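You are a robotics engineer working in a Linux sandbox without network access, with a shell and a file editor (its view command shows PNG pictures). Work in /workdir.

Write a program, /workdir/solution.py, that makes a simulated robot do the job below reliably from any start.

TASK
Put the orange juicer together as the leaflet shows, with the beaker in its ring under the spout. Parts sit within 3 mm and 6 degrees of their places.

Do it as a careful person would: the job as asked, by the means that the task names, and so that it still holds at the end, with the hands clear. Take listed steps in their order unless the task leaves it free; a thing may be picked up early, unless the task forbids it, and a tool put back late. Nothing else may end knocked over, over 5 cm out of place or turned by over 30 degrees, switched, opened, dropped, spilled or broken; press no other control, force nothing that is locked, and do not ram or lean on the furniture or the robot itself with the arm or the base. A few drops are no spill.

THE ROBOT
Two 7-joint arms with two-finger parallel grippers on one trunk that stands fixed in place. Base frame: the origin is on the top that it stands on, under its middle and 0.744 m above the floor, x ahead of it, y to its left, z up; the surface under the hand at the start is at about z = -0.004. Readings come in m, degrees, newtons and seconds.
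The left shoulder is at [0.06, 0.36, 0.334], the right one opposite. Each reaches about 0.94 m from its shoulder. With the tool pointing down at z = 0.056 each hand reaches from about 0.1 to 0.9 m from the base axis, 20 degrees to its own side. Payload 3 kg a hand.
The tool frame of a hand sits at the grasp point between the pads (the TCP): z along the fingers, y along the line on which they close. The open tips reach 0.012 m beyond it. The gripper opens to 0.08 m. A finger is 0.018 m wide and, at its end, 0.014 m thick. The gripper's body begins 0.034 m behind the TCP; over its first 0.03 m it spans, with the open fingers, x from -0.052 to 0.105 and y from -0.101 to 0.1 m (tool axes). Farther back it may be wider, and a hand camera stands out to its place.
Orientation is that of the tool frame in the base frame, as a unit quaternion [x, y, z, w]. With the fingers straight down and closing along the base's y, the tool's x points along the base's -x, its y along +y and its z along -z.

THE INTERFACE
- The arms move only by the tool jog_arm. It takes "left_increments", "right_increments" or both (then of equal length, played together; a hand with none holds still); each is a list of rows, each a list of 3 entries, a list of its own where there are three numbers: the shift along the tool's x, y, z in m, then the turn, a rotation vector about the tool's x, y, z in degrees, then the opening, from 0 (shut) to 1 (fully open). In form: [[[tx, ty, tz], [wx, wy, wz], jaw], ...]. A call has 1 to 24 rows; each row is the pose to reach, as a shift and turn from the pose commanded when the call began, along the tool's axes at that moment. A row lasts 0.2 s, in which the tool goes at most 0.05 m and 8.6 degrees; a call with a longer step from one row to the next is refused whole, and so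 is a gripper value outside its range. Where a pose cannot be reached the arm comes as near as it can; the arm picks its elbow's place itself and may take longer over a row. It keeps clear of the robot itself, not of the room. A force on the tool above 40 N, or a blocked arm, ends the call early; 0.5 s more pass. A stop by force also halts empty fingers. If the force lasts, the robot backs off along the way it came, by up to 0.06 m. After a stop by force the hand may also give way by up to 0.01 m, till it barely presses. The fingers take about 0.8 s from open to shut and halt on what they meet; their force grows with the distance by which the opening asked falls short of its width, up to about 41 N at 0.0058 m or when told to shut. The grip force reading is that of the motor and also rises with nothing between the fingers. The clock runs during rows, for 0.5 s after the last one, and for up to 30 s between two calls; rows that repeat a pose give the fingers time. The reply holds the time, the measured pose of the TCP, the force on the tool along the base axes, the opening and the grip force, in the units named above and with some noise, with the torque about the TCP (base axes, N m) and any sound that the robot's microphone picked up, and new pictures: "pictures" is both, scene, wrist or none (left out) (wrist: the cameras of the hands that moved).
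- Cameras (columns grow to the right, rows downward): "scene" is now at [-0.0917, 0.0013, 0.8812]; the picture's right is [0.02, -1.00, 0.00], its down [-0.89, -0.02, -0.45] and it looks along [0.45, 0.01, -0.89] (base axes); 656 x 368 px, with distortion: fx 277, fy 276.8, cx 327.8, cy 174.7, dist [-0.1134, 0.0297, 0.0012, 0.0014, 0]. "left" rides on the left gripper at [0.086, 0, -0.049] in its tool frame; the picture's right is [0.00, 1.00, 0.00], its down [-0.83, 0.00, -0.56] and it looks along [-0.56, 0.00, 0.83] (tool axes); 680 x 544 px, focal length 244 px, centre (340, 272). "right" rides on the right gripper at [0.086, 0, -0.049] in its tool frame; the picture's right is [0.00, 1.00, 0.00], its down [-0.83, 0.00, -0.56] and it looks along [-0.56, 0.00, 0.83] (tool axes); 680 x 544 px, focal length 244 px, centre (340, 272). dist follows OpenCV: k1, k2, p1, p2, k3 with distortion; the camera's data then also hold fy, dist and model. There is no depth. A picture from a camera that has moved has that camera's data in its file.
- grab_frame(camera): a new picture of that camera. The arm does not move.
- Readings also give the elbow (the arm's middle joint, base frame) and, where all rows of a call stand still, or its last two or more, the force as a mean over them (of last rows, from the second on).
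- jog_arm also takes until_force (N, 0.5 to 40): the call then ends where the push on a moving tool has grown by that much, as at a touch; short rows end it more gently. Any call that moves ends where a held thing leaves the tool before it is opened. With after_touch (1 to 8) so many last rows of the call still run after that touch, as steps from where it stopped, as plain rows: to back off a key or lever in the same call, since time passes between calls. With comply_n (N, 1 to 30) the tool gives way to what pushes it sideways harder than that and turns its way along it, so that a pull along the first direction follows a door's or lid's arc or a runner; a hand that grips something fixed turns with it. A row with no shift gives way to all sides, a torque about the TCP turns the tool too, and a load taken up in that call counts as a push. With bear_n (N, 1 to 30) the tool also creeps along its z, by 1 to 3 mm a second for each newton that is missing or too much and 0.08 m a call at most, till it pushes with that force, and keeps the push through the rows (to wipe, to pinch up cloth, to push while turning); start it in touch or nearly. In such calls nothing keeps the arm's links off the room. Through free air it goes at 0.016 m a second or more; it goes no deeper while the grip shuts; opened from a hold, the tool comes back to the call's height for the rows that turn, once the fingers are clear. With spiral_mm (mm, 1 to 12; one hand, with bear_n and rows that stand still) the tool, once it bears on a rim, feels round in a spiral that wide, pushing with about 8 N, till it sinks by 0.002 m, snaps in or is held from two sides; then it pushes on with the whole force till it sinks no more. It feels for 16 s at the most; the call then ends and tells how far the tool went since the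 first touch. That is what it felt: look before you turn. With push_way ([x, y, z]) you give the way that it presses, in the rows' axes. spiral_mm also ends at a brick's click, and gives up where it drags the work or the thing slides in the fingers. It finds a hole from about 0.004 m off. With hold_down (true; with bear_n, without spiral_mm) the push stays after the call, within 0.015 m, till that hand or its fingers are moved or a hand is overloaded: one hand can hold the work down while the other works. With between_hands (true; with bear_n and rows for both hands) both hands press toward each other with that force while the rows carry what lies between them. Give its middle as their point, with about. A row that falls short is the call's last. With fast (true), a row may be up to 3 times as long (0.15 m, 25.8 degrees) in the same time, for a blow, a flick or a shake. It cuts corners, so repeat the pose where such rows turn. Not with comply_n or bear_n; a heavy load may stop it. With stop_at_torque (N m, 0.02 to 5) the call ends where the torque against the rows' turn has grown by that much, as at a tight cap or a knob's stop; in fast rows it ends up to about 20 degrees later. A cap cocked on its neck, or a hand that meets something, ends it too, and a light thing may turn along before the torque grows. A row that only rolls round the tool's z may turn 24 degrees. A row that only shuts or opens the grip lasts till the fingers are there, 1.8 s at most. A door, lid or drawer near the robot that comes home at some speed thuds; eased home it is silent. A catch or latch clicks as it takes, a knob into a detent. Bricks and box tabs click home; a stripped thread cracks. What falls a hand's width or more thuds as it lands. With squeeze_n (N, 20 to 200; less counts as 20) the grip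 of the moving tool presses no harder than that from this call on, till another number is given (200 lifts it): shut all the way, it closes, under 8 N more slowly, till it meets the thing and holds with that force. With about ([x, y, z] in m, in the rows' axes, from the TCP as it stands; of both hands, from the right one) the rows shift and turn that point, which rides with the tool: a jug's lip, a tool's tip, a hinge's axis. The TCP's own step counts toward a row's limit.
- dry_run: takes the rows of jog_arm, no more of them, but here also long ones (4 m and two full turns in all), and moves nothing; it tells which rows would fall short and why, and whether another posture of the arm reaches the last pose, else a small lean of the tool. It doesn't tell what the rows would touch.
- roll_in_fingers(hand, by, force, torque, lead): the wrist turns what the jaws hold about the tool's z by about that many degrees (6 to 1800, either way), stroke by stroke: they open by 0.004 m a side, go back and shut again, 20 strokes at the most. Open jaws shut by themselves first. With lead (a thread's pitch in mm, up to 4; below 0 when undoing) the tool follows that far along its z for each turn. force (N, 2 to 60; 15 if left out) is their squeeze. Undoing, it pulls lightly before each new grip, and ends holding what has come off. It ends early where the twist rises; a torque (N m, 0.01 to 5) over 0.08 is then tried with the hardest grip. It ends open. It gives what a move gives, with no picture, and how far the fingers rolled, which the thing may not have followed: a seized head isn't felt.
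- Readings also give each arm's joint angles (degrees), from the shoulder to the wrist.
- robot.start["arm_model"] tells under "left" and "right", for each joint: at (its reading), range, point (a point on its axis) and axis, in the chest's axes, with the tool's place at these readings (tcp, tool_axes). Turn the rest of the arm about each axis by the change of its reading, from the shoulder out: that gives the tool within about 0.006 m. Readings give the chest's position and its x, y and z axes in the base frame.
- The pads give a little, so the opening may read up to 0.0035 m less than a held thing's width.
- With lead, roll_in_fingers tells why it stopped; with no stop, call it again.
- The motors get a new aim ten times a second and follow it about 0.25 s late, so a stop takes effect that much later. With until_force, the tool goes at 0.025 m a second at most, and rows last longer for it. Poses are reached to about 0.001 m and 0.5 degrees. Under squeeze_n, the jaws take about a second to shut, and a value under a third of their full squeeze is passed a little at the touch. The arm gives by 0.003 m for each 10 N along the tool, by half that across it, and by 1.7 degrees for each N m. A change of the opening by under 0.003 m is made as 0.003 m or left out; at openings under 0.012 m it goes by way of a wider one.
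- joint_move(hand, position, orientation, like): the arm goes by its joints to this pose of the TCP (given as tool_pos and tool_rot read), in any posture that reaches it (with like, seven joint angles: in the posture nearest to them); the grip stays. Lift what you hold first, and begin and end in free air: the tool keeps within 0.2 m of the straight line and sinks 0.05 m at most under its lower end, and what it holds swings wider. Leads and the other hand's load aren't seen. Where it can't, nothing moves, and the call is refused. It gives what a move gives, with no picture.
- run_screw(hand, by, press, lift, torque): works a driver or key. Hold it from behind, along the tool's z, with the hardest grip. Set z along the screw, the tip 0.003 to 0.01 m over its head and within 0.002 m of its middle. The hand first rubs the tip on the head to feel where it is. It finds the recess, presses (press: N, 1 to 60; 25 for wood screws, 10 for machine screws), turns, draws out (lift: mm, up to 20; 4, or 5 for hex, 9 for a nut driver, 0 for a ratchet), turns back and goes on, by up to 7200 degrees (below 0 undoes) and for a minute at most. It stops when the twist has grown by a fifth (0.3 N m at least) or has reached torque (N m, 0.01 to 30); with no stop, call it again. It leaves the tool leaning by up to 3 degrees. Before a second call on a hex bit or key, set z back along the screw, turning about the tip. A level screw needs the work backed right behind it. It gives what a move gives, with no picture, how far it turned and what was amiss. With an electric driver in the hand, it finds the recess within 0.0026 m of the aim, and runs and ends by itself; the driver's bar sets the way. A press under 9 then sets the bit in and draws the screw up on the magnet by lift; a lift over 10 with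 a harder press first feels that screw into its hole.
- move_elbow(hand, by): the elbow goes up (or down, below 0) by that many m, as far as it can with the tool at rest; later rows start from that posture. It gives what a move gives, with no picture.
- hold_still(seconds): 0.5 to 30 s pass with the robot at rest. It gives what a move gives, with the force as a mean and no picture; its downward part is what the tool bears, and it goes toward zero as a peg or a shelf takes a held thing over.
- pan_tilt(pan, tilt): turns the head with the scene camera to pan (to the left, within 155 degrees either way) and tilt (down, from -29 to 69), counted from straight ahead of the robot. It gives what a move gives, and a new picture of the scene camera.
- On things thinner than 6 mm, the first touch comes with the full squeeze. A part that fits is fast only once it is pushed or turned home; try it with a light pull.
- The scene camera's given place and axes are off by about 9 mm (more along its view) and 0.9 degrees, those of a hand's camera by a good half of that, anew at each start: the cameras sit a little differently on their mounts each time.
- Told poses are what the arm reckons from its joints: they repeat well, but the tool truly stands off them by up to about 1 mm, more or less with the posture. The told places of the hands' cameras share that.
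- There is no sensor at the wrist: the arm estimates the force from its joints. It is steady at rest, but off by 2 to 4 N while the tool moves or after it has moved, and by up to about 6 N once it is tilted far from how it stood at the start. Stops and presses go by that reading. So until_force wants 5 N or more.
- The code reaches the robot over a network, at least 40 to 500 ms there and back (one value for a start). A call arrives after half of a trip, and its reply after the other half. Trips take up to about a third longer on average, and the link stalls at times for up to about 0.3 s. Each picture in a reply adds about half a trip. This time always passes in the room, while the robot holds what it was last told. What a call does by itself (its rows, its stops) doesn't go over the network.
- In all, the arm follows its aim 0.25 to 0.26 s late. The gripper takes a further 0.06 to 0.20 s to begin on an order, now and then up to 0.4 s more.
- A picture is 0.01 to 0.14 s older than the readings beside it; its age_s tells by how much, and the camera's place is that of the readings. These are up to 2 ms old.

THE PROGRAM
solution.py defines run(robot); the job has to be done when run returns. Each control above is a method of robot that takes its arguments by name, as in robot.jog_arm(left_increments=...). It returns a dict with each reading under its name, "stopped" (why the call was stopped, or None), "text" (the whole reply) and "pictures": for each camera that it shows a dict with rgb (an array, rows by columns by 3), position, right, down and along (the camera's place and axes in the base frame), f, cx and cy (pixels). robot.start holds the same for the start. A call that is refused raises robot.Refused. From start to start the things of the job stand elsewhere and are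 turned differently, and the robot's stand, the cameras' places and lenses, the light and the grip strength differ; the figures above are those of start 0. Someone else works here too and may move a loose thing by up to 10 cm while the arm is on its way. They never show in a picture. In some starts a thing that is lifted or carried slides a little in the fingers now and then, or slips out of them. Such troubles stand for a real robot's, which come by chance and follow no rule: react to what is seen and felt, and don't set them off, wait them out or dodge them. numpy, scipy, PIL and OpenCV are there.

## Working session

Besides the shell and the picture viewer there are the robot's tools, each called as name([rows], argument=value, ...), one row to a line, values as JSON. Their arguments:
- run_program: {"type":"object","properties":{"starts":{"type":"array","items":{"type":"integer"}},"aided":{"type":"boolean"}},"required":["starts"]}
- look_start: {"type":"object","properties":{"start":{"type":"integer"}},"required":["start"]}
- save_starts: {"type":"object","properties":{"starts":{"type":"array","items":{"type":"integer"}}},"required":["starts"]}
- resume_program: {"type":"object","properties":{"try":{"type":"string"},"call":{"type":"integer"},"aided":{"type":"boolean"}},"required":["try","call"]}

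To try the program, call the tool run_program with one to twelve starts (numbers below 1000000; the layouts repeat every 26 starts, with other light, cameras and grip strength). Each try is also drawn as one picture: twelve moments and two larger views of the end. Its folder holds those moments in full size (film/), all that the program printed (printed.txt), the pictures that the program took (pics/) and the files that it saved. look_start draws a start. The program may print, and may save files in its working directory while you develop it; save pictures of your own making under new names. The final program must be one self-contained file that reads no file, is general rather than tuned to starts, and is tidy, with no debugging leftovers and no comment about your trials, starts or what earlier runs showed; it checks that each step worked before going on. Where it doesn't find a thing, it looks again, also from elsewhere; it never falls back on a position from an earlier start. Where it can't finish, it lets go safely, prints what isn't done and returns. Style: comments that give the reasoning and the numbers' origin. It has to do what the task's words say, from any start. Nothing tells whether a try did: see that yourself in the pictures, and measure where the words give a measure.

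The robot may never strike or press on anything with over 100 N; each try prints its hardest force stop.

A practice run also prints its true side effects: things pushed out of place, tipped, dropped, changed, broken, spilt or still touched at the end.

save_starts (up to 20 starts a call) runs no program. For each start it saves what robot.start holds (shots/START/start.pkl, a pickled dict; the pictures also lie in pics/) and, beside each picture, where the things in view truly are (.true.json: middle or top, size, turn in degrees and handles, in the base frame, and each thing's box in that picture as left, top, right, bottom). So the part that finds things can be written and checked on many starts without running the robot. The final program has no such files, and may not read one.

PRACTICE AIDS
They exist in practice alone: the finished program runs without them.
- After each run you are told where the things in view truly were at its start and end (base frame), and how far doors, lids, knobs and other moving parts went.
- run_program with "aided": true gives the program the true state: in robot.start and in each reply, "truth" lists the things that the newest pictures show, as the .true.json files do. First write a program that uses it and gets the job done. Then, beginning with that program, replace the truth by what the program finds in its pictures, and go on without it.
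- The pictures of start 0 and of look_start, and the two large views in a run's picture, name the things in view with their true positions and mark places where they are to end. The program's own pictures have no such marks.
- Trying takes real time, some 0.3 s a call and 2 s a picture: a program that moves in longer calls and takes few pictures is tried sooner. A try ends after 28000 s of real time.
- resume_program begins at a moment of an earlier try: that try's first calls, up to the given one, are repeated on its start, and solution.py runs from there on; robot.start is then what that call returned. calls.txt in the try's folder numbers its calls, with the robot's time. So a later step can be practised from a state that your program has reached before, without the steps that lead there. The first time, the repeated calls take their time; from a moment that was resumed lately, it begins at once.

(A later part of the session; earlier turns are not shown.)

```bash
cd /workdir/dev; cat src/65_world.py
```

```text
# ---------------------------------------------------------------------------
# The juicer, and what is known of where its parts are
# ---------------------------------------------------------------------------
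@dataclass(frozen=True)
class Part:
    """How a part is held and where it goes. The heights follow from the shapes, stacked as the leaflet shows."""
    name: str
    seat: np.ndarray  # its place in the base's frame
    entry: float  # the height over its seat at which the fit begins
    lift: float  # a height over its seat at which it clears all that is below
    grip: float  # the height over its foot at which the jaws take it
    opening: float  # of the jaws, on the way to it and from it
    width: float  # what the jaws read when they hold it
    rocking: float = 15  # a tilt from which it surely rocks back onto its foot
    lying: tuple = ()  # the other tilts at which it rests on a table
    fallen: bool = False  # whether opening and width are those of a pinch on it as it lies

    @property
    def period(self):
        """The turn about its axis after which the same grip fits again; 0 if any turn will do."""
        return 360 if self.fallen else PERIODS.get(self.name, 0)


PARTS = {part.name: part for part in (  # in the leaflet's order; step 1 is the base itself
    Part("beaker", raised(RING, 0.0103), 0.006, 0.115, 0.070, 0.076, 0.057, 15, (88, 180)),
    Part("spindle", pose(0.100 * UP), 0.016, 0.055, 0.055, 0.04, 0.012, 2, (90,)),
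    Part("bowl", pose(0.1003 * UP), 0.017, 0.095, 0.039, 0.03, 0.0035),
    Part("strainer", pose(0.122 * UP), 0.048, 0.08, 0.018, 0.055, 0.031),
    Part("lemon cone", pose(0.138 * UP), 0.032, 0.06, 0.017, 0.06, 0.041, 35, (113,)),
    Part("orange cone", pose(0.141 * UP), 0.04, 0.07, 0.023, 0.075, 0.056, 31, (119,)),
    Part("cover", pose(0.137 * UP), 0.009, 0.085, 0.083, 0.05, 0.025))}
BASE = Part("base", np.eye(4), 0, 0.07, 0.1145, 0.05, 0.024)  # drawn along by its boss, should it stand in the way
PERIODS = {"base": 360, "bowl": 360, "leaflet": 360, "holder": 90, "spindle": 60}  # the rest is round
IN_HOLDER = pose(0.005 * UP)  # where the spindle waits

# The room that each thing takes up: (y, half x, half y, border, bottom, top, wall) of upright prisms, in mm.
BULK = {
    "base": [(-40, 46, 86, 20, 0, 16), (0, 0, 0, 64, 0, 55), (0, 0, 0, 61, 0, 101), (0, 0, 0, 14, 0, 116),
             (-67, 16, 10, 0, 90, 113)],
    "beaker": [(0, 0, 0, 29, 0, 75)],
    "spindle": [(0, 0, 0, 7, 0, 70)],
    "holder": [(0, 30, 30, 0, 0, 24)],
    "bowl": [(0, 0, 0, 68, 0, 45, 3.5), (-83, 10, 16, 0, 0, 12), (0, 0, 0, 18, 0, 21)],
    "strainer": [(0, 0, 0, 63, 0, 11), (0, 0, 0, 16, 0, 16)],
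    "lemon cone": [(0, 0, 0, 27, 0, 3), (0, 0, 0, 21, 0, 28), (0, 0, 0, 15, 0, 43)],
    "orange cone": [(0, 0, 0, 29, 0, 33), (0, 0, 0, 22, 0, 54)],
    "cover": [(0, 0, 0, 69, 0, 12), (0, 0, 0, 62, 0, 55), (0, 0, 0, 50, 0, 66), (0, 0, 0, 13, 0, 88)],
}
WALL_FOOT = lines(((0, -600, 0), (0, 600, 0)), step=15)
ON_TABLE = leeway(0.003, 1e-6, 1e-4, 2.5)  # a thing that stands can only slide and turn
LOOSE = leeway(0.002, 0.002, 3, 3)
MOVED = 0.008  # a thing that is this far from where it was last seen has been moved
FALLEN = 45  # a tilt beyond which a part has to be stood up before it can be fitted
TABLE_TILES = [(x, y) for x in np.arange(0, 0.71, 0.1) for y in np.arange(-0.5, 0.61, 0.1)]  # the arms' reach


def tiles_round(frame, half):
    return grid(half, 0.1)[:, :2] + frame[:2, 3]


def bulk(name, frame):
    """The prisms that a thing fills at a frame."""
    if name == "leaflet":  # the board, the table under it, and the leg that props it up
        return [prism(frame @ BOARD, 0.21, 0.003, 0, 0, 0.3), prism(frame, 0.21, 0.09, 0, 0, 0.015),
                prism(frame @ pose((0, 0.096, 0), rot(X, 9)), 0.21, 0.003, 0, 0, 0.268)]
    return [prism(frame @ pose((0, MM * y, 0)), *MM * np.array(sizes)) for y, *sizes in BULK[name]]


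def looks(name, frame):
    """The shape that a camera sees of a thing at a frame."""
    return LYING_BEAKER if name == "beaker" and abs(tilt_of(frame) - 90) < 45 else SHAPES[name]


def balls_round(name):
    """Small balls all over a thing's edges, about 0.02 m apart."""
    points = SHAPES[name].edges["point"]
    points = points[np.unique((points / 0.02).round(), axis=0, return_index=True)[1]]
    return np.c_[points, np.full(len(points), 0.005)]


def middle(name, frame=np.eye(4)):
    """A thing's frame, shifted along its axis to half its height."""
    return frame @ pose(SHAPES[name].edges["point"][:, Z].max() / 2 * UP)


def heights(name, frame):
    """The heights of a thing's lowest and highest point."""
    z = placed(frame, SHAPES[name].edges["point"])[:, Z]
    return z.min(), z.max()


def attitudes(name, tilt):
    """A part's axes at a tilt, toward every side.

    The slim spindle needs finer steps. Its ends are alike, and the one toward the robot counts as its top.
    """
    yaws = range(90, 270, 7) if name == "spindle" else range(0, 360, 15)
    return [rot(Z, yaw) @ rot(Y, tilt) for yaw in (yaws if tilt % 180 else [0])]


class World:
    """Where everything is, as far as the pictures have told."""
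    SEEN = 0.3  # bare table and other things score up to about 0.25 in a scan, the thing itself 0.45 or more

    def __init__(self):
        self.bodies = {}
        self.installed = []
        self.mistakes = []  # (name, frame) wherever a closer look showed that a thing is not
        self.glimpsed = {"bowl"}  # things whose yaw has yet to be plainly seen
        self.table = -0.004  # from the data sheet, good to 0.01 m until it is measured
        self.wall = None

    def frame(self, name):
        return self.bodies[name].frame

    def seat(self, part):
        """Where a part belongs. The cover goes into the bowl, which has 2 mm of play on the base."""
        seat = self.frame("base") @ part.seat
        if part.name == "cover":
            seat[:2, 3] = self.frame("bowl")[:2, 3]
        return upright(*seat[:3, 3], yaw_of(seat))

    def group(self, name):
        """A thing with all that it carries."""
        if name == "base":
            return [name] + self.installed
        if name == "holder" and {name, "spindle"} <= set(self.bodies) and np.linalg.norm(
                (inverse(self.frame(name) @ IN_HOLDER) @ self.frame("spindle"))[:3, 3]) < 0.006:
            return [name, "spindle"]
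        return [name]

    def carrier(self, name):
        """The thing by which another is best found."""
        return "holder" if name in self.group("holder") else name

    def stacked_at(self, frame):
        """The parts that the fingers reach into or over at a place."""
        return [name for name in PARTS if name in self.bodies and apart(self.frame(name), frame) < 0.01]

    def others(self, names):
        return [body for name, body in self.bodies.items() if name not in names]

    def things(self, without=()):
        return [piece for name, body in self.bodies.items() if name not in without for piece in bulk(name, body.frame)]

    def wall_prism(self):
        return prism(self.wall @ pose((0.495, 0, 0)), 0.5, 2, 0, 0, 1.5)

    def room(self):
        """Table, wall and the sides of the work place.

        Until they are found, the arms keep out of all the room that parts, wall and leaflet may take.
        """
        sides = [prism(upright(0, y, 0), 2, 0.5, 0, 0, 1.5) for y in (-1.5, 1.5)]
        if self.wall is None:
            return sides + [prism(np.eye(4), 2, 2, 0, -0.1, 0.2), prism(upright(1.06, 0, 0), 0.5, 2, 0, 0, 1.5),
                            prism(upright(0.7, 0.3, 0), 0.2, 0.5, 0, 0, 0.28)]
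        return sides + [prism(np.eye(4), 2, 2, 0, -0.1, self.table - 0.003), self.wall_prism(),
                        prism(upright(0, -1.2, 0), 2, 0.53, 0, 0, 0.1)]  # what lies on the next table

    def room_round(self, name, frames, cover=None):
        """How far a thing, or some balls that go with it, would be from all else at each of some frames."""
        rest, frames = self.things(self.group(name)) + TRUNK + [self.wall_prism()], np.array(frames)
        cover = balls_round(name) if cover is None else cover
        return ball_clearance(rest, frames[:, :3, 3], frames[:, :3, :3], cover).min(1)

    def shape(self, name, frame=np.eye(4)):
        """The shape of a thing with all that it carries."""
        shape = looks(name, frame)
        for carried in self.group(name)[1:]:
            shape += SHAPES[carried].at(inverse(self.frame(name)) @ self.frame(carried))
        return shape

    def put(self, name, frame):
        for carried in self.group(name)[1:]:
            self.bodies[carried].frame = frame @ inverse(self.frame(name)) @ self.frame(carried)
        self.bodies[name] = Body(SHAPES[name], frame)

    def on_table(self, name, frame):
        """The frame, let down till the thing touches the table."""
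        return raised(frame, self.table - (heights(name, frame)[0] if tilt_of(frame) > 0.1 else frame[Z, 3]))

    def resting(self, name, frame):
        """The nearest frame in which a thing rests on the bare table."""
        tilt = min((0,) + PARTS.get(name, BASE).lying, key=lambda tilt: abs(tilt - tilt_of(frame)))
        axes = rot(Z, bearing_of(frame) if tilt else yaw_of(frame)) @ rot(Y, tilt)
        return self.on_table(name, pose(middle(name, frame)[:3, 3], axes) @ inverse(middle(name)))

    def is_level(self, name, frame):
        """Whether a part rests on the bare table or where it belongs, and doesn't lean on another."""
        *lean, height = (frame - self.resting(name, frame))[Z]
        feet = np.array([0, IN_HOLDER[Z, 3], PARTS[name].seat[Z, 3]])
        return np.abs(lean).max() < 0.002 and np.abs(height - feet).min() < 0.0002

    def is_seated(self, part, frame):
        """Whether a frame is the part's seat, within the task's 3 mm and 6 degrees."""
        miss = inverse(self.seat(part)) @ frame
        return (np.linalg.norm(miss[:3, 3]) < 0.003 and tilt_of(miss) < 6
                and (part.name != "bowl" or abs(yaw_of(miss)) < 6))

    def refine(self, name, views, frame):
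        """(score, frame) of the best fit close to a frame.

        Only the spout tells the bowl's yaw. So that yaw is taken afresh where the views show the
        spout, and left alone where they don't.
        """
        shape, others, yaw = self.shape(name, frame), self.others(self.group(name)), yaw_of(frame)
        turns = range(-30, 30, 5) if name == "spindle" else (-2, 0, 2) if name in PERIODS else (0,)
        frame = best_place(views, shape, [turned(frame, turn) for turn in turns], grid(0.004, 0.0008), others)
        if name == "bowl":
            frame = self.spun(name, views, frame)
        sigmas = LOOSE if name in PARTS and not self.is_level(name, frame) else ON_TABLE
        frame = fit(views, shape, frame, others, pose(middle(name, frame)[:3, 3]), sigmas)[1]
        if name == "bowl" and not self.shows_spout(views, frame):
            frame = frame @ upright(0, 0, 0, yaw - yaw_of(frame))
        return score_at(views, shape, frame, others), frame

    def spun(self, name, views, frame):
        """The frame, turned about its own axis till what isn't round about the thing fits best."""
        if name not in PERIODS:
            return frame
        frames = [frame @ upright(0, 0, 0, turn) for turn in range(0, PERIODS[name], 2)]
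        return best_place(views, self.shape(name).marks, frames, grid(0, 1), self.others(self.group(name)))

    def shows_spout(self, views, bowl):
        return score_at(views, SHAPES["bowl"].marks, bowl, self.others(["bowl"])) > self.SEEN + 0.05

    def settle(self, name, views, frame):
        """(share, frame) of the best fit within about 0.015 m and 25 degrees of a part's frame."""
        centre = middle(name)
        shape, others, frame = looks(name, frame).at(inverse(centre)), self.others([name]), frame @ centre
        for swing, reach, blur in ((12, 0.009, 2.5), (8, 0.0045, 2), (4, 0.003, 1.5)):
            frames = [frame @ pose(axes=rot(X, a) @ rot(Y, b)) for a, b, _ in grid(swing, swing)]
            frame = best_place(views, shape.core, frames, cube(reach, reach / 3), others, blur=blur, doubt=15)
        frame = self.spun(name, views, frame @ inverse(centre)) @ centre
        share, frame = fit(views, shape, frame, others, frame, LOOSE)
        return share, frame @ inverse(centre)

    def level(self, name, views, frame, known=False):
        """(share, frame) of the best fit at a frame's height and tilt.

        These are likelier than others, so the share gets a bonus, and more so at a known place. An upright
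        spindle shows so little from above that any straight line would beat it without a large one.
        """
        share, frame = fit(views, looks(name, frame), frame, self.others([name]), pose(frame[:3, 3]), ON_TABLE)
        return share * (1.2 if not known else 3 if name == "spindle" else 1.5), frame

    def likely_places(self, name, views, tiles, tilts):
        """Rough frames in which a part may lie: on some tiles of the table, or on things where it was last seen."""
        centre = middle(name)
        solids = (TRUNK + self.things([name, "beaker", "cover"])
                  + [self.wall_prism(), prism(self.frame("leaflet"), 0.21, 0.1, 0.015, 0, 0.1)])
        options = dict(count=3, doubt=15, free=lambda places: gaps(solids, places).min(-1) > -0.003)
        if name == "spindle":  # any long straight edge looks like it, but goes on beyond its ends
            options["absent"] = SHAPES[name].at(pose(0.045 * UP)) + SHAPES[name].at(pose(-0.115 * UP))
        bare = [view.without(self.others([name])) for view in views]
        plain = [view.without([self.bodies["leaflet"]]) for view in views]
        places = []
        for group in (attitudes(name, tilt) for tilt in tilts):
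            shape = looks(name, group[0]).core.at(inverse(centre))
            height = middle(name, self.on_table(name, pose(axes=group[0])))[Z, 3]
            step = 0.004 if len(group) > 1 else 0.002
            frames = [pose((x, y, height), axes) for x, y in tiles for axes in group]
            places += best_places(bare, shape, frames, grid(0.048, step), blur=500 * step, **options)
            frames = [pose((*self.frame(name)[:2, 3], height + level), axes)
                      for level in (0.03, 0.09, 0.15) for axes in group]
            shifts = grid(0.072, step + 0.002, np.arange(-0.027, 0.03, step + 0.002))
            places += best_places(plain, shape, frames, shifts, blur=500 * step + 0.5, **options)
        return [frame @ inverse(centre) for _, frame in places]

    def likelihood(self, name, frame):
        """A tilted part has to lean on something, and can't be inside it by more than its bulk is generous."""
        points = placed(frame, SHAPES[name].edges["point"])
        if points[:, Z].min() < self.table - 0.006 or gaps(self.things([name, "beaker"]), points).min() < -0.014:
            return 0.3
        return 1 if self.room_round(name, [frame])[0] < 0.002 else 0.6

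    def times_mistaken(self, name, frame):
        return sum(other == name and apart(frame, wrong) < 0.02 and abs(tilt_of(frame) - tilt_of(wrong)) < 10
                   for other, wrong in self.mistakes)

    def hunt(self, part, views, tiles, tilts):
        """The likeliest frame of a part that lies at about one of some tilts, and whether that is beyond doubt.

        Each rough place is fitted freely and, if it comes within 15 degrees and 0.01 m of resting on
        the table, in that way too. The part may also have dropped straight into its seat.
        """
        name, others = part.name, self.others([part.name])
        views = [view.unexplained(others) for view in views]
        found = []
        for rough in [self.frame(name)] + self.likely_places(name, views, tiles, tilts):
            share, frame = self.settle(name, views, rough)
            found.append((share * self.likelihood(name, frame), frame))
            rest = self.resting(name, frame)
            if np.linalg.norm((rest - frame)[:3, Z]) < 0.25 and abs((rest - frame)[Z, 3]) < 0.01:
                found.append(self.level(name, views, rest))
        homes = [self.seat(part)]
        if name == "spindle":
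            homes += [self.frame("holder") @ IN_HOLDER, upright(*self.frame(name)[:2, 3], self.table)]
        found += [self.level(name, views, self.spun(name, views, home), known=True) for home in homes]
        share, frame = best((share * 0.6 ** self.times_mistaken(name, frame), frame) for share, frame in found)
        return frame, max(share, score_at(views, looks(name, frame), frame, others)) > self.SEEN + 0.05

    def search(self, name, views, tiles, levels=(0.0,)):
        """(score, frame) of the best place for an upright thing on the free parts of some tiles of the table.

        Where a thing has a round body, that is found first, and then its yaw by the rest of it.
        """
        body, group = self.shape(name).core, self.group(name)
        others = self.others(group)
        taken = self.things(group) + [(frame, (*size[:5], -0.025)) for frame, size in TRUNK]  # without its margin
        yaws = [0] if body.edges["round"].any() else range(0, PERIODS[name], 23)
        radius = MM * max(max(row[1], row[3]) for row in BULK[name])
        places = best_places([view.without(others) for view in views], body,
                             [upright(x, y, self.table, yaw) for x, y in tiles for yaw in yaws],
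                             grid(0.048, 0.004), blur=1.5 + (len(levels) > 1), count=3,
                             free=lambda places: gaps(taken, places + 0.008 * UP).min(-1) > radius - 0.01)
        found = []
        for _, frame in places:
            frame = best_place(views, body, [frame], grid(0.006, 0.0015, levels), others)
            found.append(self.refine(name, views, self.spun(name, views, frame)))
        return best(found)

    def follow(self, name, views):
        """Find a thing where it was or, since someone may have moved it by 0.1 m, nearby. False if it isn't seen.

        A plain fit scores 0.7 or more. Another place counts only if it fits clearly better than
        the old one, and with more than a sliver of its outline.
        """
        score, frame = self.refine(name, views, self.frame(name))
        if score < 0.7 and tilt_of(frame) < 0.1:
            other_score, other_frame = self.search(name, views, tiles_round(frame, 0.1))
            if other_score > max(1.25 * score, self.SEEN + 0.1) and self.share_in_view(name, views, other_frame) > 0.2:
                score, frame = other_score, other_frame
        if score < self.SEEN:
            return False
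        if name in PERIODS and apart(frame, self.frame(name)) > MOVED:
            self.glimpsed.add(name)
        if name == "bowl" and self.shows_spout(views, frame):
            self.glimpsed.discard(name)
        self.put(name, frame)
        return True

    def find_again(self, name, views):
        """Search views from all round for an upright thing that has been moved. False if it isn't seen."""
        score, frame = self.search(name, views, tiles_round(self.frame(name), 0.2))
        if score < self.SEEN:
            return False
        self.glimpsed.discard(name)
        self.put(name, frame)
        return True

    def share_in_view(self, name, views, frame):
        """The largest share of a thing's outline that one of the views would show at a frame."""
        body, others, shares = Body(self.shape(name), frame), self.others(self.group(name)), [0]
        for view in views:
            local, _, weight = view.outline(body, others + view.foreground)
            shares.append(weight @ view.shows(view.pixels(local)) / (view.outline(body)[2].sum() + 1))
        return max(shares)

    def follow_neighbours(self, name, views):
        """Keep track of the loose things round a thing, as far as the views show them."""
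        for other in list(self.bodies):
            if (other not in self.installed + [self.carrier(name), "leaflet", "spindle"]
                    and apart(self.frame(other), self.frame(name)) < 0.25
                    and self.share_in_view(other, views, self.frame(other)) > 0.7):
                self.follow(other, views)

    def looks_seated(self, part, views):
        """Whether the views show a part in its seat, and not just close to it."""
        name, frame, others = part.name, self.frame(part.name), self.others([part.name])
        views = [view.unexplained(others) for view in views]
        frame = best([self.level(name, views, frame, known=True), self.settle(name, views, frame)])[1]
        if name == "bowl" and not self.shows_spout(views, frame):
            return False
        return self.is_seated(part, frame) and score_at(views, SHAPES[name], frame, others) > self.SEEN / 2

    def find_surroundings(self, views):
        """Find the leaflet, which stands at the back and faces the robot, and return the frame of the wall's foot."""
        leaflet = SHAPES["leaflet"]
        frames = [upright(x, y, self.table, yaw) for x in (0.5, 0.7) for y in np.arange(-0.5, 0.61, 0.2)
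                  for yaw in range(-122, -57, 4)]
        rough = best_places(views, leaflet, frames, grid(0.1, 0.008), blur=2.5, count=12)
        score, frame = best(best_places(views, leaflet, [turned(frame, yaw) for yaw in range(-3, 4)],
                                        grid(0.012, 0.002), blur=1)[0] for _, frame in rough)
        if score < 0.5:
            raise Trouble("the leaflet is not to be seen")
        self.put("leaflet", frame)
        frames = [upright(x, 0, self.table, yaw) for x in (0.55, 0.65, 0.75, 0.85)
                  for yaw in np.arange(-27, 27.1, 0.75)]
        score, wall = best_places(views, WALL_FOOT, frames, np.outer(np.arange(-0.05, 0.05, 0.003), (1, 0, 0)),
                                  self.others(()), blur=2)[0]
        if score < self.SEEN:
            raise Trouble("the wall is not to be seen")
        return wall

    def calibrate(self, views, reaches):
        """Calibrate each hand's camera on all that has been found; the arms agree on the table's height."""
        levels = []
        for arm in dict.fromkeys(view.arm for view in views):
            bodies = [body for name, body in self.bodies.items() if name != "leaflet"]
            calibrate(arm, [view for view in views if view.arm is arm], bodies, reaches)
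            levels.append(self.frame("base")[2, 3])
        self.table = np.mean(levels)
        for body in self.bodies.values():
            body.frame = raised(body.frame, self.table - levels[-1])

    def discover(self, views):
        """Find everything, large things first, so that their edges don't pass for small ones."""
        self.bodies = {}
        for arm in dict.fromkeys(view.arm for view in views):
            guess_mount(arm, [view for view in views if view.arm is arm])
        score, base = self.search("base", views, TABLE_TILES, levels=np.arange(-0.012, 0.013, 0.003))
        if score < self.SEEN:
            raise Trouble("the base is not to be seen")
        self.put("base", base)
        self.calibrate(views, (3, 3) + REACHES)
        wall = self.find_surroundings(views)
        for name in ("bowl", "strainer", "cover", "orange cone", "lemon cone", "holder", "beaker"):
            score, frame = self.search(name, views, TABLE_TILES)
            if score < self.SEEN:
                raise Trouble(f"the {name} is not to be seen")
            self.put(name, frame)
        self.calibrate(views, REACHES[2:])
        self.follow("bowl", views)
        self.put("spindle", self.frame("holder") @ IN_HOLDER)
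        self.wall = wall
```

```bash
cd /workdir/dev; cat src/40_arm.py; cat mkres.py; echo ----; cat tail.py; echo ----; cat hb.py | head -70; echo ----; cat rl.py; ls
```

```text
# ---------------------------------------------------------------------------
# The robot's controls
# ---------------------------------------------------------------------------
FULL_OPENING = 0.08
MAX_ROWS = 24


class Link:
    """Makes the calls and keeps the newest of every reading."""

    def __init__(self, robot):
        self.robot = robot
        self.readings = dict(robot.start)

    def call(self, control, **arguments):
        reply = getattr(self.robot, control)(**arguments)
        self.readings.update(reply)
        return reply


class Arm:
    """One arm's readings and plain moves, in terms of poses in the base frame."""

    def __init__(self, link, side):
        self.link, self.side = link, side
        self.mount = np.eye(4)  # how its camera sits off the place that the robot tells
        self.jaw = min(self.width / FULL_OPENING, 1.0)

    def reading(self, name):
        return np.array(self.link.readings[f"{self.side}_{name}"], float)

    @property
    def joints(self):
        return self.reading("joint angles")

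    @property
    def tool(self):
        return pose(self.reading("tool_pos"), Rotation.from_quat(self.reading("tool_rot")).as_matrix())

    @property
    def width(self):
        return float(self.reading("grip_width"))

    def rows(self, targets, step):
        """Rows through the target poses; 8 degrees keeps within a row's limit."""
        here = inverse(self.tool)
        rows, before = [], np.zeros(6)
        for target in targets:
            move = here @ target
            after = np.concatenate([move[:3, 3], Rotation.from_matrix(move[:3, :3]).as_rotvec(degrees=True)])
            count = 1 + int(max(np.linalg.norm((after - before)[:3]) / step,
                                np.linalg.norm((after - before)[3:]) / 8))
            rows += [[row[:3].tolist(), row[3:].tolist(), self.jaw]
                     for row in np.linspace(before, after, count + 1)[1:]]
            before = after
        return rows

    def call(self, control, **arguments):
        return self.link.call(control, **arguments)

    def jog(self, rows, **options):
        """Play some rows; returns why the call was stopped, if it was."""
        try:
            return self.call("jog_arm", **{f"{self.side}_increments": rows}, **options)["stopped"]
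        except self.link.robot.Refused as refusal:
            raise Trouble(f"the robot refuses a jog: {refusal}") from refusal

    def stay(self, rows, **options):
        return self.jog([[[0, 0, 0], [0, 0, 0], self.jaw]] * rows, **options)

    def is_at(self, tool, within=0.003):
        """Whether the tool has this pose; a degree counts as a millimetre."""
        miss = twist_between(self.tool, tool)
        return max(np.linalg.norm(miss[:3]), 0.001 * np.degrees(np.linalg.norm(miss[3:]))) < within

    def slide(self, target, step=0.02, **options):
        """Go straight to a pose and settle there; returns why the call was stopped, if it was."""
        for _ in range(3):
            rows = self.rows([target], step)
            stopped = self.jog((rows + rows[-1:])[:MAX_ROWS], **options)
            if stopped or self.is_at(target):
                break
        return stopped

    def can_slide(self, targets):
        reply = self.link.call("dry_run", **{f"{self.side}_increments": self.rows(targets, 0.03)[:MAX_ROWS]})
        return "fall short" not in reply["text"]

    def set_jaws(self, opening, **options):
        self.jaw = float(np.clip(opening / FULL_OPENING, 0, 1))
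        self.stay(2, **options)

    def hop(self, joints):
        """One joint move; False if the robot refuses it."""
        tool = tool_pose(self.side, joints)
        try:
            stopped = self.call("joint_move", hand=self.side, position=tool[:3, 3].tolist(), like=joints.tolist(),
                                orientation=Rotation.from_matrix(tool[:3, :3]).as_quat().tolist())["stopped"]
        except self.link.robot.Refused:
            return False
        if stopped:
            raise Trouble(f"the {self.side} arm was stopped: {stopped}")
        return True


# python3 mkres.py TRY part last_part x y : stub that resumes with the world of that try
from hb import *
T=Try(sys.argv[1]); W=cached_world(T); n=sys.argv[2]
open('e7.py','w').write(f'''
def begin(s):
    w=s.world; w.table={float(W.table)}; w.wall=np.array({W.wall.tolist()}); w.glimpsed=set()
    w.bodies={{n:Body(SHAPES[n],np.array(f)) for n,f in { {k:b.frame.tolist() for k,b in W.bodies.items()} }.items()}}
    for a,m in zip(s.arms,{[T.A[k].mount.tolist() for k in SIDES]}): a.mount=np.array(m)
    for n in list(PARTS)[:list(PARTS).index({n!r})]: w.put(n,w.seat(PARTS[n])); w.installed.append(n)
    w.put({n!r},upright({sys.argv[4]},{sys.argv[5]},w.table)); s.find(PARTS[{n!r}])
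    for n in list(PARTS)[:list(PARTS).index({sys.argv[3]!r})+1]: s.handle(PARTS[n])
    raise Stuck('end of test')
Job.begin=begin
''')
----


# ---- development only
import pickle,time,traceback
np.set_printoptions(precision=1,suppress=True,linewidth=200)
NAMES={'juicer base':'base','juice beaker':'beaker','drive spindle':'spindle','spindle holder':'holder','juicer bowl':'bowl','pulp strainer':'strainer','lemon cone':'lemon cone','orange cone':'orange cone','dust cover':'cover','leaflet':'leaflet'}
LOG=[]; TR={}; OUT=[]
def P(*a): OUT.append(f'[{len(LOG)-1}] '+' '.join(f'{x:.2f}' if isinstance(x,(float,np.floating)) else str(x) for x in a)); ECHO and print(OUT[-1],flush=True)
ECHO=False
def tfr(n):
    t=TR[n]; return upright(*t['centre'][:2],t['foot_top_z'][0],t['yaw'])@pose((0,{'base':0.04,'bowl':0.0155}.get(n,0),0))
def err(n,f):
    if n not in TR: return f'{f[:3,3]*1000} yaw {yaw_of(f):.1f} tilt {tilt_of(f):.1f}'
    if tilt_of(f)>8 or TR[n]['tilt']>8: return f"cerr {(placed(middle(n,f),(0,-0.0155*(n=='bowl'),0))-TR[n]['centre'])*1000} tilt {tilt_of(f):.0f}/{TR[n]['tilt']}"
    return f"err {(f-tfr(n))[:3,3]*1000}"+(f" yaw {wrapped(yaw_of(f)-TR[n]['yaw'],PERIODS[n]):.1f}" if n in PERIODS else '')+(f" tilt {tilt_of(f):.1f}/{TR[n]['tilt']}" if tilt_of(f)>0.2 or TR[n]['tilt'] else '')
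def note(c,a,r):
    LOG.append((c,a,r if isinstance(r,str) else {**r,'pictures':{k:{q:v for q,v in p.items() if q!='rgb'} for k,p in (r.get('pictures') or {}).items()}}))
    if isinstance(r,str): return P('REFUSED',c,r[:150])
    for t in r.get('truth',[]) if c in('grab_frame','start') else []:
        if t['name'] in NAMES: TR[NAMES[t['name']]]=t
    if r.get('stopped') and 'as much as' not in r['stopped']: P('STOPPED',c,r['stopped'][:200])
    if 'spiral_mm' in a: P('spiral',[l[:160] for l in r['text'].split('\n') if not l.startswith(('left','right','chest','head','time','truth'))])
def wrap(cls,name,after,before=None):
    f=getattr(cls,name)
    def g(*a,**k):
        b=before(*a,**k) if before else None; r=f(*a,**k); after and after(r,b,*a,**k); return r
    setattr(cls,name,g)
_call=Link.call
def call(s,c,**a):
    try: r=_call(s,c,**a)
    except s.robot.Refused as e: note(c,a,str(e)); raise
    note(c,a,r); return r
Link.call=call
SC=[]
wrap(World,'refine',lambda r,b,*a,**k:SC.append(round(float(r[0]),2)))
def fol(r,b,w,n,v,*a,**k):
    d=apart(b,w.frame(n))*1000
    if n in CUR or d>5 or not r: P('   follow',n,len(v),r,SC[:],f'moved {d:.1f}',err(n,w.frame(n)))
CUR=['base','']
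wrap(World,'follow',fol,lambda w,n,*a,**k:(SC.clear(),w.frame(n))[1])
wrap(World,'discover',lambda r,b,w,v:P('discover',len(v),w.table*1000,*[f'\n      {n} {err(n,w.frame(n))}' for n in w.bodies],[mm6(twist_between(np.eye(4),x.mount)) for x in dict.fromkeys(q.arm for q in v)]))
def mm6(t): return np.r_[t[:3]*1000,np.degrees(t[3:])]
_best=best; LB=[]
def best(pairs):
    pairs=list(pairs); LB[:]=pairs; return _best(pairs)
_score_at=score_at; LS=[0]
def score_at(*a,**k): LS[0]=_score_at(*a,**k); return LS[0]
wrap(Mover,'measure_grip',lambda r,b,a,v:P('   grip',LB[0][0],max(x[0] for x in LB[1:]),'change',mm6(twist_between(np.eye(4),inverse(a.grip)@b)),'w',a.width*1000,err(a.part.name,a.held)),lambda a,v:a.grip)
wrap(World,'hunt',lambda r,b,w,p,v,*t:P('HUNT',p.name,len(v),r[1],'score',LS[0],'share',max(x[0] for x in LB),r[0][:3,3]*1000,err(p.name,r[0]),'level',w.is_level(p.name,r[0])))
wrap(World,'looks_seated',lambda r,b,w,p,v:P('SEATED?',p.name,r,'level',LB[0][0],'free',LB[1][0],'score',LS[0],*[f"{(f-w.seat(p))[:3,3]*1000} t{tilt_of(f):.0f}" for _,f in LB],err(p.name,w.frame(p.name))))
wrap(Job,'plan_rescue',lambda r,b,j,p,f:r.arm and P('RESCUE',r.arm.side,'pitch',*[round(np.degrees(np.arcsin(t[2,0]))) for t in(j.world.frame(p.name)@r.grip,putting(r.part,r.grip))],'skew',round(np.degrees(np.arcsin(min(1,abs(r.grip[2,1]))))),'at',r.grip[:3,3]*1000,'w',r.part.width*1000,'end',tilt_of(putting(r.part,r.grip)@inverse(r.grip))))
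wrap(Fitter,'square_up',lambda r,b,a,f,g:P('   square',b*1000,a.width*1000,err('spindle',r)),lambda a,f,g:a.width)
wrap(Job,'plan',lambda r,b,j,p,*a:(CUR.__setitem__(1,p.name),P('PLAN',p.name,r.cost,r.arm and (r.arm.side,round(np.degrees(np.arcsin(r.grip[2,0]))),r.direct),'cpu',round(time.process_time()-b),'t',j.link.readings['time'])),lambda *a:time.process_time())
wrap(Fitter,'lower',lambda r,b,a,d:a.part and a.part is not BASE and P('   lower',(a.held-a.world.seat(a.part))[:3,3]*1000,'F',a.reading('force')))
wrap(Mover,'travel',lambda r,b,a,g:(not r or len(LOG)-b>3) and P('   travel',a.side,r,len(LOG)-b,g.round()),lambda *a:len(LOG))
wrap(Arm,'can_slide',lambda r,b,a,t:r or P('   CANNOT SLIDE',a.link.readings['text'][:300]))
_run=run; _print=print
def print(*a,**k):
    _print(*a,**k)
    if not k: OUT.append(f'[{len(LOG)-1}] >>> '+' '.join(map(str,a)))
def run(robot):
    note('start',{},robot.start)
    try: _run(robot)
    except Exception: print(traceback.format_exc()[-1200:])
    finally:
        P('END cpu',time.process_time()); pickle.dump(LOG,open('log.pkl','wb')); open('dev.txt','w').write('\n'.join(OUT)+'\n')
----
# benchmark of hunts from logs
from rl import *
import os
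def cached_world(T):
    f='/workdir/dev/cache/'+T.d.split('/')[-1]+'.pkl'; os.makedirs('/workdir/dev/cache',exist_ok=True)
    if not os.path.exists(f):
        W=T.world(); pickle.dump(({n:b.frame for n,b in W.bodies.items()},W.table,W.wall,{k:a.mount for k,a in T.A.items()}),open(f,'wb'))
    fr,tb,wl,mo=pickle.load(open(f,'rb')); W=World(); W.table=tb; W.wall=wl; W.bodies={n:Body(SHAPES[n],x) for n,x in fr.items()}
    for k in mo: T.A[k].mount=mo[k]
    return W
def cases(names,pat='0[2-9]*'):
    for d in sorted(glob.glob('/workdir/runs/'+pat)):
        if not os.path.exists(d+'/dev.txt'): continue
        H=[(int(i),n) for i,n in re.findall(r'\[(\d+)\] HUNT ([a-z ]+?) 4 ',open(d+'/dev.txt').read()) if n in names]
        if not H: continue
        T=Try(d.split('/')[-1])
        if len(T.g)!=len(T.p): continue
        for i,n in H:
            g=[k for k in T.g if k<=i]; tr={}
            for k in g[-4:]: tr.update(T.truth(k))
            if n not in tr: continue
            al={}
            for k in g: al.update(T.truth(k))
            def make(T=T,i=i,n=n,g=g,al=al):
                W=cached_world(T); V=[T.view(k) for k in g[-4:]]
                for k,t in al.items():
                    if k not in (n,'leaflet'): W.bodies[k]=Body(SHAPES[k],tframe(t))
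                W.installed=list(PARTS)[:list(PARTS).index(n)]
                W.bodies[n]=Body(SHAPES[n],upright(*np.mean([v.tool[:2,3] for v in V],0),W.table)); return W,V
            yield d.split('/')[-1].replace('_start','/')+f'@{i}',n,tr[n],make
def cerr(n,f,t): return np.linalg.norm(placed(middle(n,f),(0,-0.0155*(n=='bowl'),0))-t['centre'])*1000
def bench(names,pat='0[2-9]*',part=None,cond=lambda t:True):
    import vlib
    LB=[]; _b=vlib.best
    def b2(p): p=list(p); LB[:]=p; return _b(p)
    vlib.best=b2
    for k,(lab,n,t,make) in enumerate(c for c in cases(names,pat) if cond(c[2])):
        if part is not None and k%2!=part: continue
        W,V=make(); t0=time.process_time(); f,r=W.hunt(PARTS[n],V,tiles_round(W.frame(n),0.2),(0,)+PARTS[n].lying)
        ok=lambda f:cerr(n,f,t)<5 and (abs(tilt_of(f)-t['tilt'])<6 or n=='spindle' and abs(180-tilt_of(f)-t['tilt'])<6)
        print(lab,n[:3],t['tilt'],'ok' if ok(f) else f'BAD {cerr(n,f,t):.0f}mm t{tilt_of(f):.0f}','' if r else 'DOUBT',f"{max([s for s,f in LB if ok(f)],default=0):.2f}/{max([s for s,f in LB if cerr(n,f,t)>15],default=0):.2f}",f'{time.process_time()-t0:.0f}s',flush=True)
    vlib.best=_b
if __name__=='__main__':
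    from collections import Counter
    print(Counter((n,t['tilt']>10) for l,n,t,m in cases(list(PARTS))))
----
# load views of a try by call number
from vlib import *
import re
class Try:
    def __init__(s,t):
        s.d=glob.glob('/workdir/runs/*'+t)[0]; s.L=pickle.load(open(s.d+'/log.pkl','rb'))
        s.g=[i for i,e in enumerate(s.L) if e[0]=='grab_frame']
        s.p=[f for f in sorted(glob.glob(s.d+'/pics/*.png'),key=lambda f:int(f.split('/')[-1].split('_')[0])) if '/000_' not in f]
        m=re.findall(r'array\(\[([^\]]*)\]\)',open(s.d+'/dev.txt').read())[:2]
        s.A={k:FakeArm(k) for k in SIDES}
        for k,x in zip(SIDES,m):
            x=np.array(eval('['+x+']')); s.A[k].mount=nudged(np.eye(4),np.r_[x[:3]/1000,np.radians(x[3:])])
    def view(s,i):
        c,a,r=s.L[i]; sd=a['camera']; e={**s.L[i-1][2],**r,**r['pictures'][sd],'cam':sd,'rgb':cv2.imread(s.p[s.g.index(i)])[...,::-1].copy()}
        return mkview(e,s.A[sd])
    def views(s,a,b): return [s.view(i) for i in s.g if a<=i<=b]
    def world(s):
        W=World(); W.discover([s.view(i) for i in s.g[:8]]); return W
    def truth(s,i): return {NAMES[t['name']]:t for t in s.L[i][2].get('truth',[]) if t['name'] in NAMES}
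def raw(v,label=''):
    im=v.rgb[...,::-1].copy(); cv2.putText(im,label,(5,20),0,0.6,(0,0,255),2); return im
if __name__=='__main__':
    T=Try(sys.argv[1]); show([raw(T.view(int(i)),i) for i in sys.argv[2:]],2)
anom.py
build.sh
c1.py
c2.py
c22.pkl
c3.py
cache
calls.py
cases
chk.py
cl.py
crop.py
e1.py
e2.py
e3.py
e4.py
e5.py
e6.py
e7.py
e_.py
ed.py
events.py
f1.py
f2.py
f3.py
f4.py
f5.py
f6.py
f7.py
f8.py
found0.pkl
found1.pkl
g1.py
g2.py
g3.py
g5.py
g6.py
g7.py
gcases
geo.json
geo.py
gstate.pkl
h1.py
hb.py
k1.py
k2.py
k3.py
k4.py
k5.py
k6.py
kin.py
lint.py
meas.py
mkcases.py
mkgrips.py
mkres.py
p1.py
p10.py
p2.py
p3.py
p4.py
p9.py
parts_template.txt
pfit.py
probeE.pkl
q.py
replay.py
rl.py
rs.sh
s1.py
s2.py
seg.sh
src
src_ctx4
src_ctx5
src_ctx7
src_ctx8
t1.py
t2.py
t3.py
t4.py
t5.py
t6.py
t7.py
t8.py
t9.py
tail.py
truths.pkl
truths.py
v1.py
v2.py
v3.py
v4.py
v5.py
v6.py
v7.py
v8.py
vlib.py
w1.py
walls0.pkl
walls1.pkl
x1.py
x2.py
x3.py
x4.py
x5.py
x6.py
x6b.py
x7.py
xaid.py
xgo.py
xkin.py
xlib.py
y1.py
y2.py
y3.py
y4.py
y5.py
y6.py
y7.py
```

```bash
cd /workdir/dev; cat vlib.py; ls -t *.py | head -12; ls cache | head -40; ls ../runs/038_start246/pics | tail -8; cat src/10_geometry.py | grep -A1 "^def " | grep -v "^--" | head -70
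```

```text
import glob,pickle,time,sys
src=''.join(open(f).read() for f in sorted(glob.glob('/workdir/dev/src/[1-6]*.py')))
exec(compile(src,'src','exec'))
np.set_printoptions(precision=2,suppress=True,linewidth=200)
NAMES={'juicer base':'base','juice beaker':'beaker','drive spindle':'spindle','spindle holder':'holder','juicer bowl':'bowl','pulp strainer':'strainer','lemon cone':'lemon cone','orange cone':'orange cone','dust cover':'cover','leaflet':'leaflet'}
class FakeArm:
    def __init__(s,side): s.side=side; s.mount=np.eye(4)
def mkview(e,arm):
    sd=e['cam']; arm.tool=pose(e[sd+'_tool_pos'],Rotation.from_quat(e[sd+'_tool_rot']).as_matrix()); arm.width=e[sd+'_grip_width']
    v=View(arm,e); v.rgb=e['rgb']; v.e=e; return v
def tframe(t):
    n=NAMES[t['name']]; z=t['foot_top_z'][0]
    return upright(*t['centre'][:2],z,t['yaw'])@pose((0,{'base':0.04,'bowl':0.0155}.get(n,0),0))
def truths(entries):
    T={}
    for e in entries:
        for t in e.get('truth',[]):
            if t['name'] in NAMES: T[NAMES[t['name']]]=tframe(t)
    if 'holder' in T: T['holder'][2,3]=T['base'][2,3] if 'base' in T else T['holder'][2,3]-0.005
    elif 'spindle' in T: T['holder']=raised(T['spindle'],-0.005)
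    return T
def survey(n):
    L=pickle.load(open(glob.glob(f'/workdir/runs/01[56]_start{n}/log.pkl')[0],'rb')); A={s:FakeArm(s) for s in SIDES}
    return A,[mkview(e,A[e['cam']]) for e in L[1:]],truths(L)
STARTS=[26,27,28,29,30,32,34,35,37,41,45,47,49,51]
def overlay(v,bodies,others=(),size=400,whole=False,label=''):
    O=[v.outline(b,list(others)+list(bodies)+v.fingers) for b in bodies]
    U=np.vstack([v.pixels(o[0]) for o in O]); N=np.vstack([o[1] for o in O]); k=v.shows(U); U=U[k]; N=N[k]
    if whole or not len(U): c0=np.array([340,272.]); s=size/680
    else: c0=(U.min(0)+U.max(0))/2; s=min(size*0.88/max(np.ptp(U,axis=0).max(),1),7)
    M=np.array([[s,0,size/2-s*c0[0]],[0,s,size/2-s*c0[1]]]); im=cv2.warpAffine(v.rgb[...,::-1].copy(),M,(size,size),flags=cv2.INTER_CUBIC); im=((im/255.)**0.65*255).astype(np.uint8)
    for u in U: cv2.circle(im,tuple(np.round((u*s+M[:,2])*8).astype(int)),7,(0,255,0),-1,cv2.LINE_AA,3)
    cv2.putText(im,label,(5,18),0,0.55,(0,255,255),1)
    return im
def show(ims,n=5,fn='/tmp/m.png'):
    ims=list(ims)
    while len(ims)%n: ims.append(ims[0]*0)
    cv2.imwrite(fn,np.vstack([np.hstack(ims[i:i+n]) for i in range(0,len(ims),n)]))
def mm6(t): return np.r_[t[:3]*1000,np.degrees(t[3:])]

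def log13():
    return sum((pickle.load(open(f'/workdir/runs/{f}_start13/log.pkl','rb')) for f in ('010','013','014')),[])
e_.py
q.py
e7.py
mkres.py
hb.py
tail.py
lint.py
y7.py
y6.py
ed.py
y5.py
y4.py
033_start224.pkl
178_right.json
178_right.png
181_right.json
181_right.png
184_right.json
184_right.png
187_right.json
187_right.png
def rot(axis, degrees):
    """Rotation matrices about a coordinate axis, for one angle or an array."""
def pose(position=(0, 0, 0), axes=np.eye(3)):
    matrix = np.eye(4)
def upright(x, y, z, yaw=0.0):
    return pose((x, y, z), rot(Z, yaw))
def shifted(frame, step):
    """The frame moved by a step given in base axes."""
def raised(frame, height):
    return shifted(frame, height * UP)
def turned(frame, yaw):
    """The frame turned about the vertical through its origin."""
def inverse(frame):
    return pose(-frame[:3, 3] @ frame[:3, :3], frame[:3, :3].T)
def nudged(frame, twist):
    """The frame moved by a shift and a rotation vector (radians), both along its own axes."""
def twist_between(a, b):
    """The shift and rotation vector by which one frame has to be nudged to become the other."""
def placed(frame, points):
    """Points of a frame, in its parent's axes."""
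def yaw_of(frame):
    return np.degrees(np.arctan2(frame[1, 0] - frame[0, 1], frame[0, 0] + frame[1, 1]))
def tilt_of(frame):
    return np.degrees(np.arccos(np.clip(frame[2, 2], -1, 1)))
def bearing_of(frame):
    """The direction toward which a frame is tilted."""
def wrapped(angle, period=360.0):
    return (angle + period / 2) % period - period / 2
def apart(a, b):
    """Distance between two frames as seen from above."""
def unit(vectors):
    return vectors / (np.linalg.norm(vectors, axis=-1, keepdims=True) + 1e-12)
```

```bash
cd /workdir/dev; for f in y3 y4 y5 y6 y7; do echo "## $f"; cat $f.py | cut -c1-220; done; python3 -c "
import cv2,numpy as np
ims=[cv2.imread(f'/workdir/runs/038_start246/pics/{k}_right.png') for k in (178,181,184,187)]
cv2.imwrite('/tmp/m.png',cv2.resize(np.vstack([np.hstack(ims[:2]),np.hstack(ims[2:])]),None,fx=0.8,fy=0.8))"
```

```text
## y3
from hb import *
def bowl_cases(pat='0(29|3[01])'):
    for d in sorted(glob.glob('/workdir/runs/*')):
        if not re.search('/'+pat,d): continue
        I=[int(i) for i in re.findall(r'\[(\d+)\]    follow bowl 1 True',open(d+'/dev.txt').read())]
        T=Try(d.split('/')[-1])
        if len(T.g)!=len(T.p): continue
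        for k in range(len(I)-2):
            if I[k+1]-I[k]==4 and I[k+2]-I[k+1]==4 and 'bowl' in T.truth(I[k]):
                yield T,I[k:k+3],tframe(T.truth(I[k])['bowl']); break
if __name__=='__main__':
    ims=[]
    for T,I,f in list(bowl_cases('031'))[:6]:
        for i in I[:2]:
            v=T.view(i); g=fit([v],SHAPES['bowl'].core,f,(),f,leeway(.003,.002,1e-4,1e-4))[1]
            ims.append(overlay(v,[Body(SHAPES['bowl'].marks,g)],size=380))
    show(ims,4)
## y4
from y3 import *
D=[]
for T,I,f in bowl_cases():
    for i in list(I)+T.g[:4]:
        if 'bowl' not in T.truth(i): continue
        v=T.view(i); f=tframe(T.truth(i)['bowl']); g=fit([v],SHAPES['bowl'].core,f,(),f,leeway(.003,.002,1e-4,1e-4))[1]; D.append((v,g))
print(len(D))
body=SHAPES['bowl'].core; body=Shape(body.edges,body.profiles,[],body.corners[:1])
def mk(xo=9.4,xi=6.8,yo=99,yi=57,zt=11.1,zb=0):
    return body+block(rectangle(-xo,-xi,-yo,-yi),zb,zt,1,0)+block(rectangle(xi,xo,-yo,-yi),zb,zt,1,0)+solid([(x,y,z) for x in (-8,8) for y in (-99,-57) for z in (0,3.5)])
def sc(s): return np.mean([score_at([v],s.marks,g) for v,g in D])
for k,vals in dict(yi=(57,59,60,61,62,63),xo=(8.8,9.1,9.4,9.7),xi=(6.5,6.8,7.1,7.4),zt=(10.5,11.1,11.7,12.3),zb=(0,.7,1.4),yo=(98,99,100)).items():
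    print(k,[(x,round(sc(mk(**{'yi':61,k:x})),3)) for x in vals],flush=True)
## y5
from y3 import *
ys=np.arange(-180,180,1.5)
for T,I,f in bowl_cases():
    W=cached_world(T); V=[T.view(i) for i in I]; out=[]
    for n in (1,3):
        g=fit(V[:n],SHAPES['bowl'].core,upright(*f[:2,3],W.table,yaw_of(f)),(),f,ON_TABLE)[1]; g=upright(*g[:3,3],yaw_of(f))
        s=scan(V[:n],SHAPES['bowl'].marks,[turned(g,y) for y in ys],grid(0,1))[:,0]; y=ys[s.argmax()]
        h=fit(V[:n],SHAPES['bowl'],turned(g,y),(),g,ON_TABLE)[1]
        out.append(f"{y:6.1f} fit {yaw_of(inverse(f)@h):5.1f} s {s[abs(ys)<3].max():.2f}/{s[abs(ys)>=5].max():.2f} at {score_at(V[:n],SHAPES['bowl'].marks,h):.2f}")
    gr=inverse(f)@V[2].tool
    print(T.d[-12:],' | '.join(out),f"gyx {gr[Y,X]:.2f} b {np.degrees(np.arctan2(gr[X,3],gr[Y,3])):.0f}",flush=True)
## y6
from y3 import *
for k,(T,I,f) in enumerate(list(bowl_cases())+[(Try('032_start203'),[119,123,127],upright(.2763,.380,0,-164))]):
    if k%2!=int(sys.argv[1]): continue
    t0=time.process_time(); W=T.world(); t1=time.process_time(); V=[T.view(i) for i in I]; out=[]; e=lambda:round(float(yaw_of(inverse(f)@W.frame('bowl'))),1)
    out=[round((W.table-f[2,3])*1000,1),e(),len(W.glimpsed),'|']
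    for n in range(3):
        r=W.follow('bowl',[V[n]]); out+=[r,e(),len(W.glimpsed)]
        W.put('bowl',W.refine('bowl',V[:n+1],W.frame('bowl'))[1]); out+=[e(),'|']
    print(T.d[-12:],*out,f'{t1-t0:.0f}s {time.process_time()-t1:.1f}s',flush=True)
## y7
from hb import *
import vlib
T=Try(sys.argv[1]); print([mm6(twist_between(np.eye(4),a.mount)) for a in T.A.values()])
tr={}
for i in T.g[:8]: tr.update(T.truth(i))
tb=tframe(tr['base'])
_c=vlib.calibrate
def c(arm,views,bodies,reaches):
    print('pre ',arm.side,mm6(twist_between(tb,bodies[0].frame)),mm6(twist_between(np.eye(4),arm.mount))); _c(arm,views,bodies,reaches); print('post',arm.side,mm6(twist_between(tb,bodies[0].frame)),mm6(twist_between(np.e
vlib.calibrate=c
W=T.world()
```

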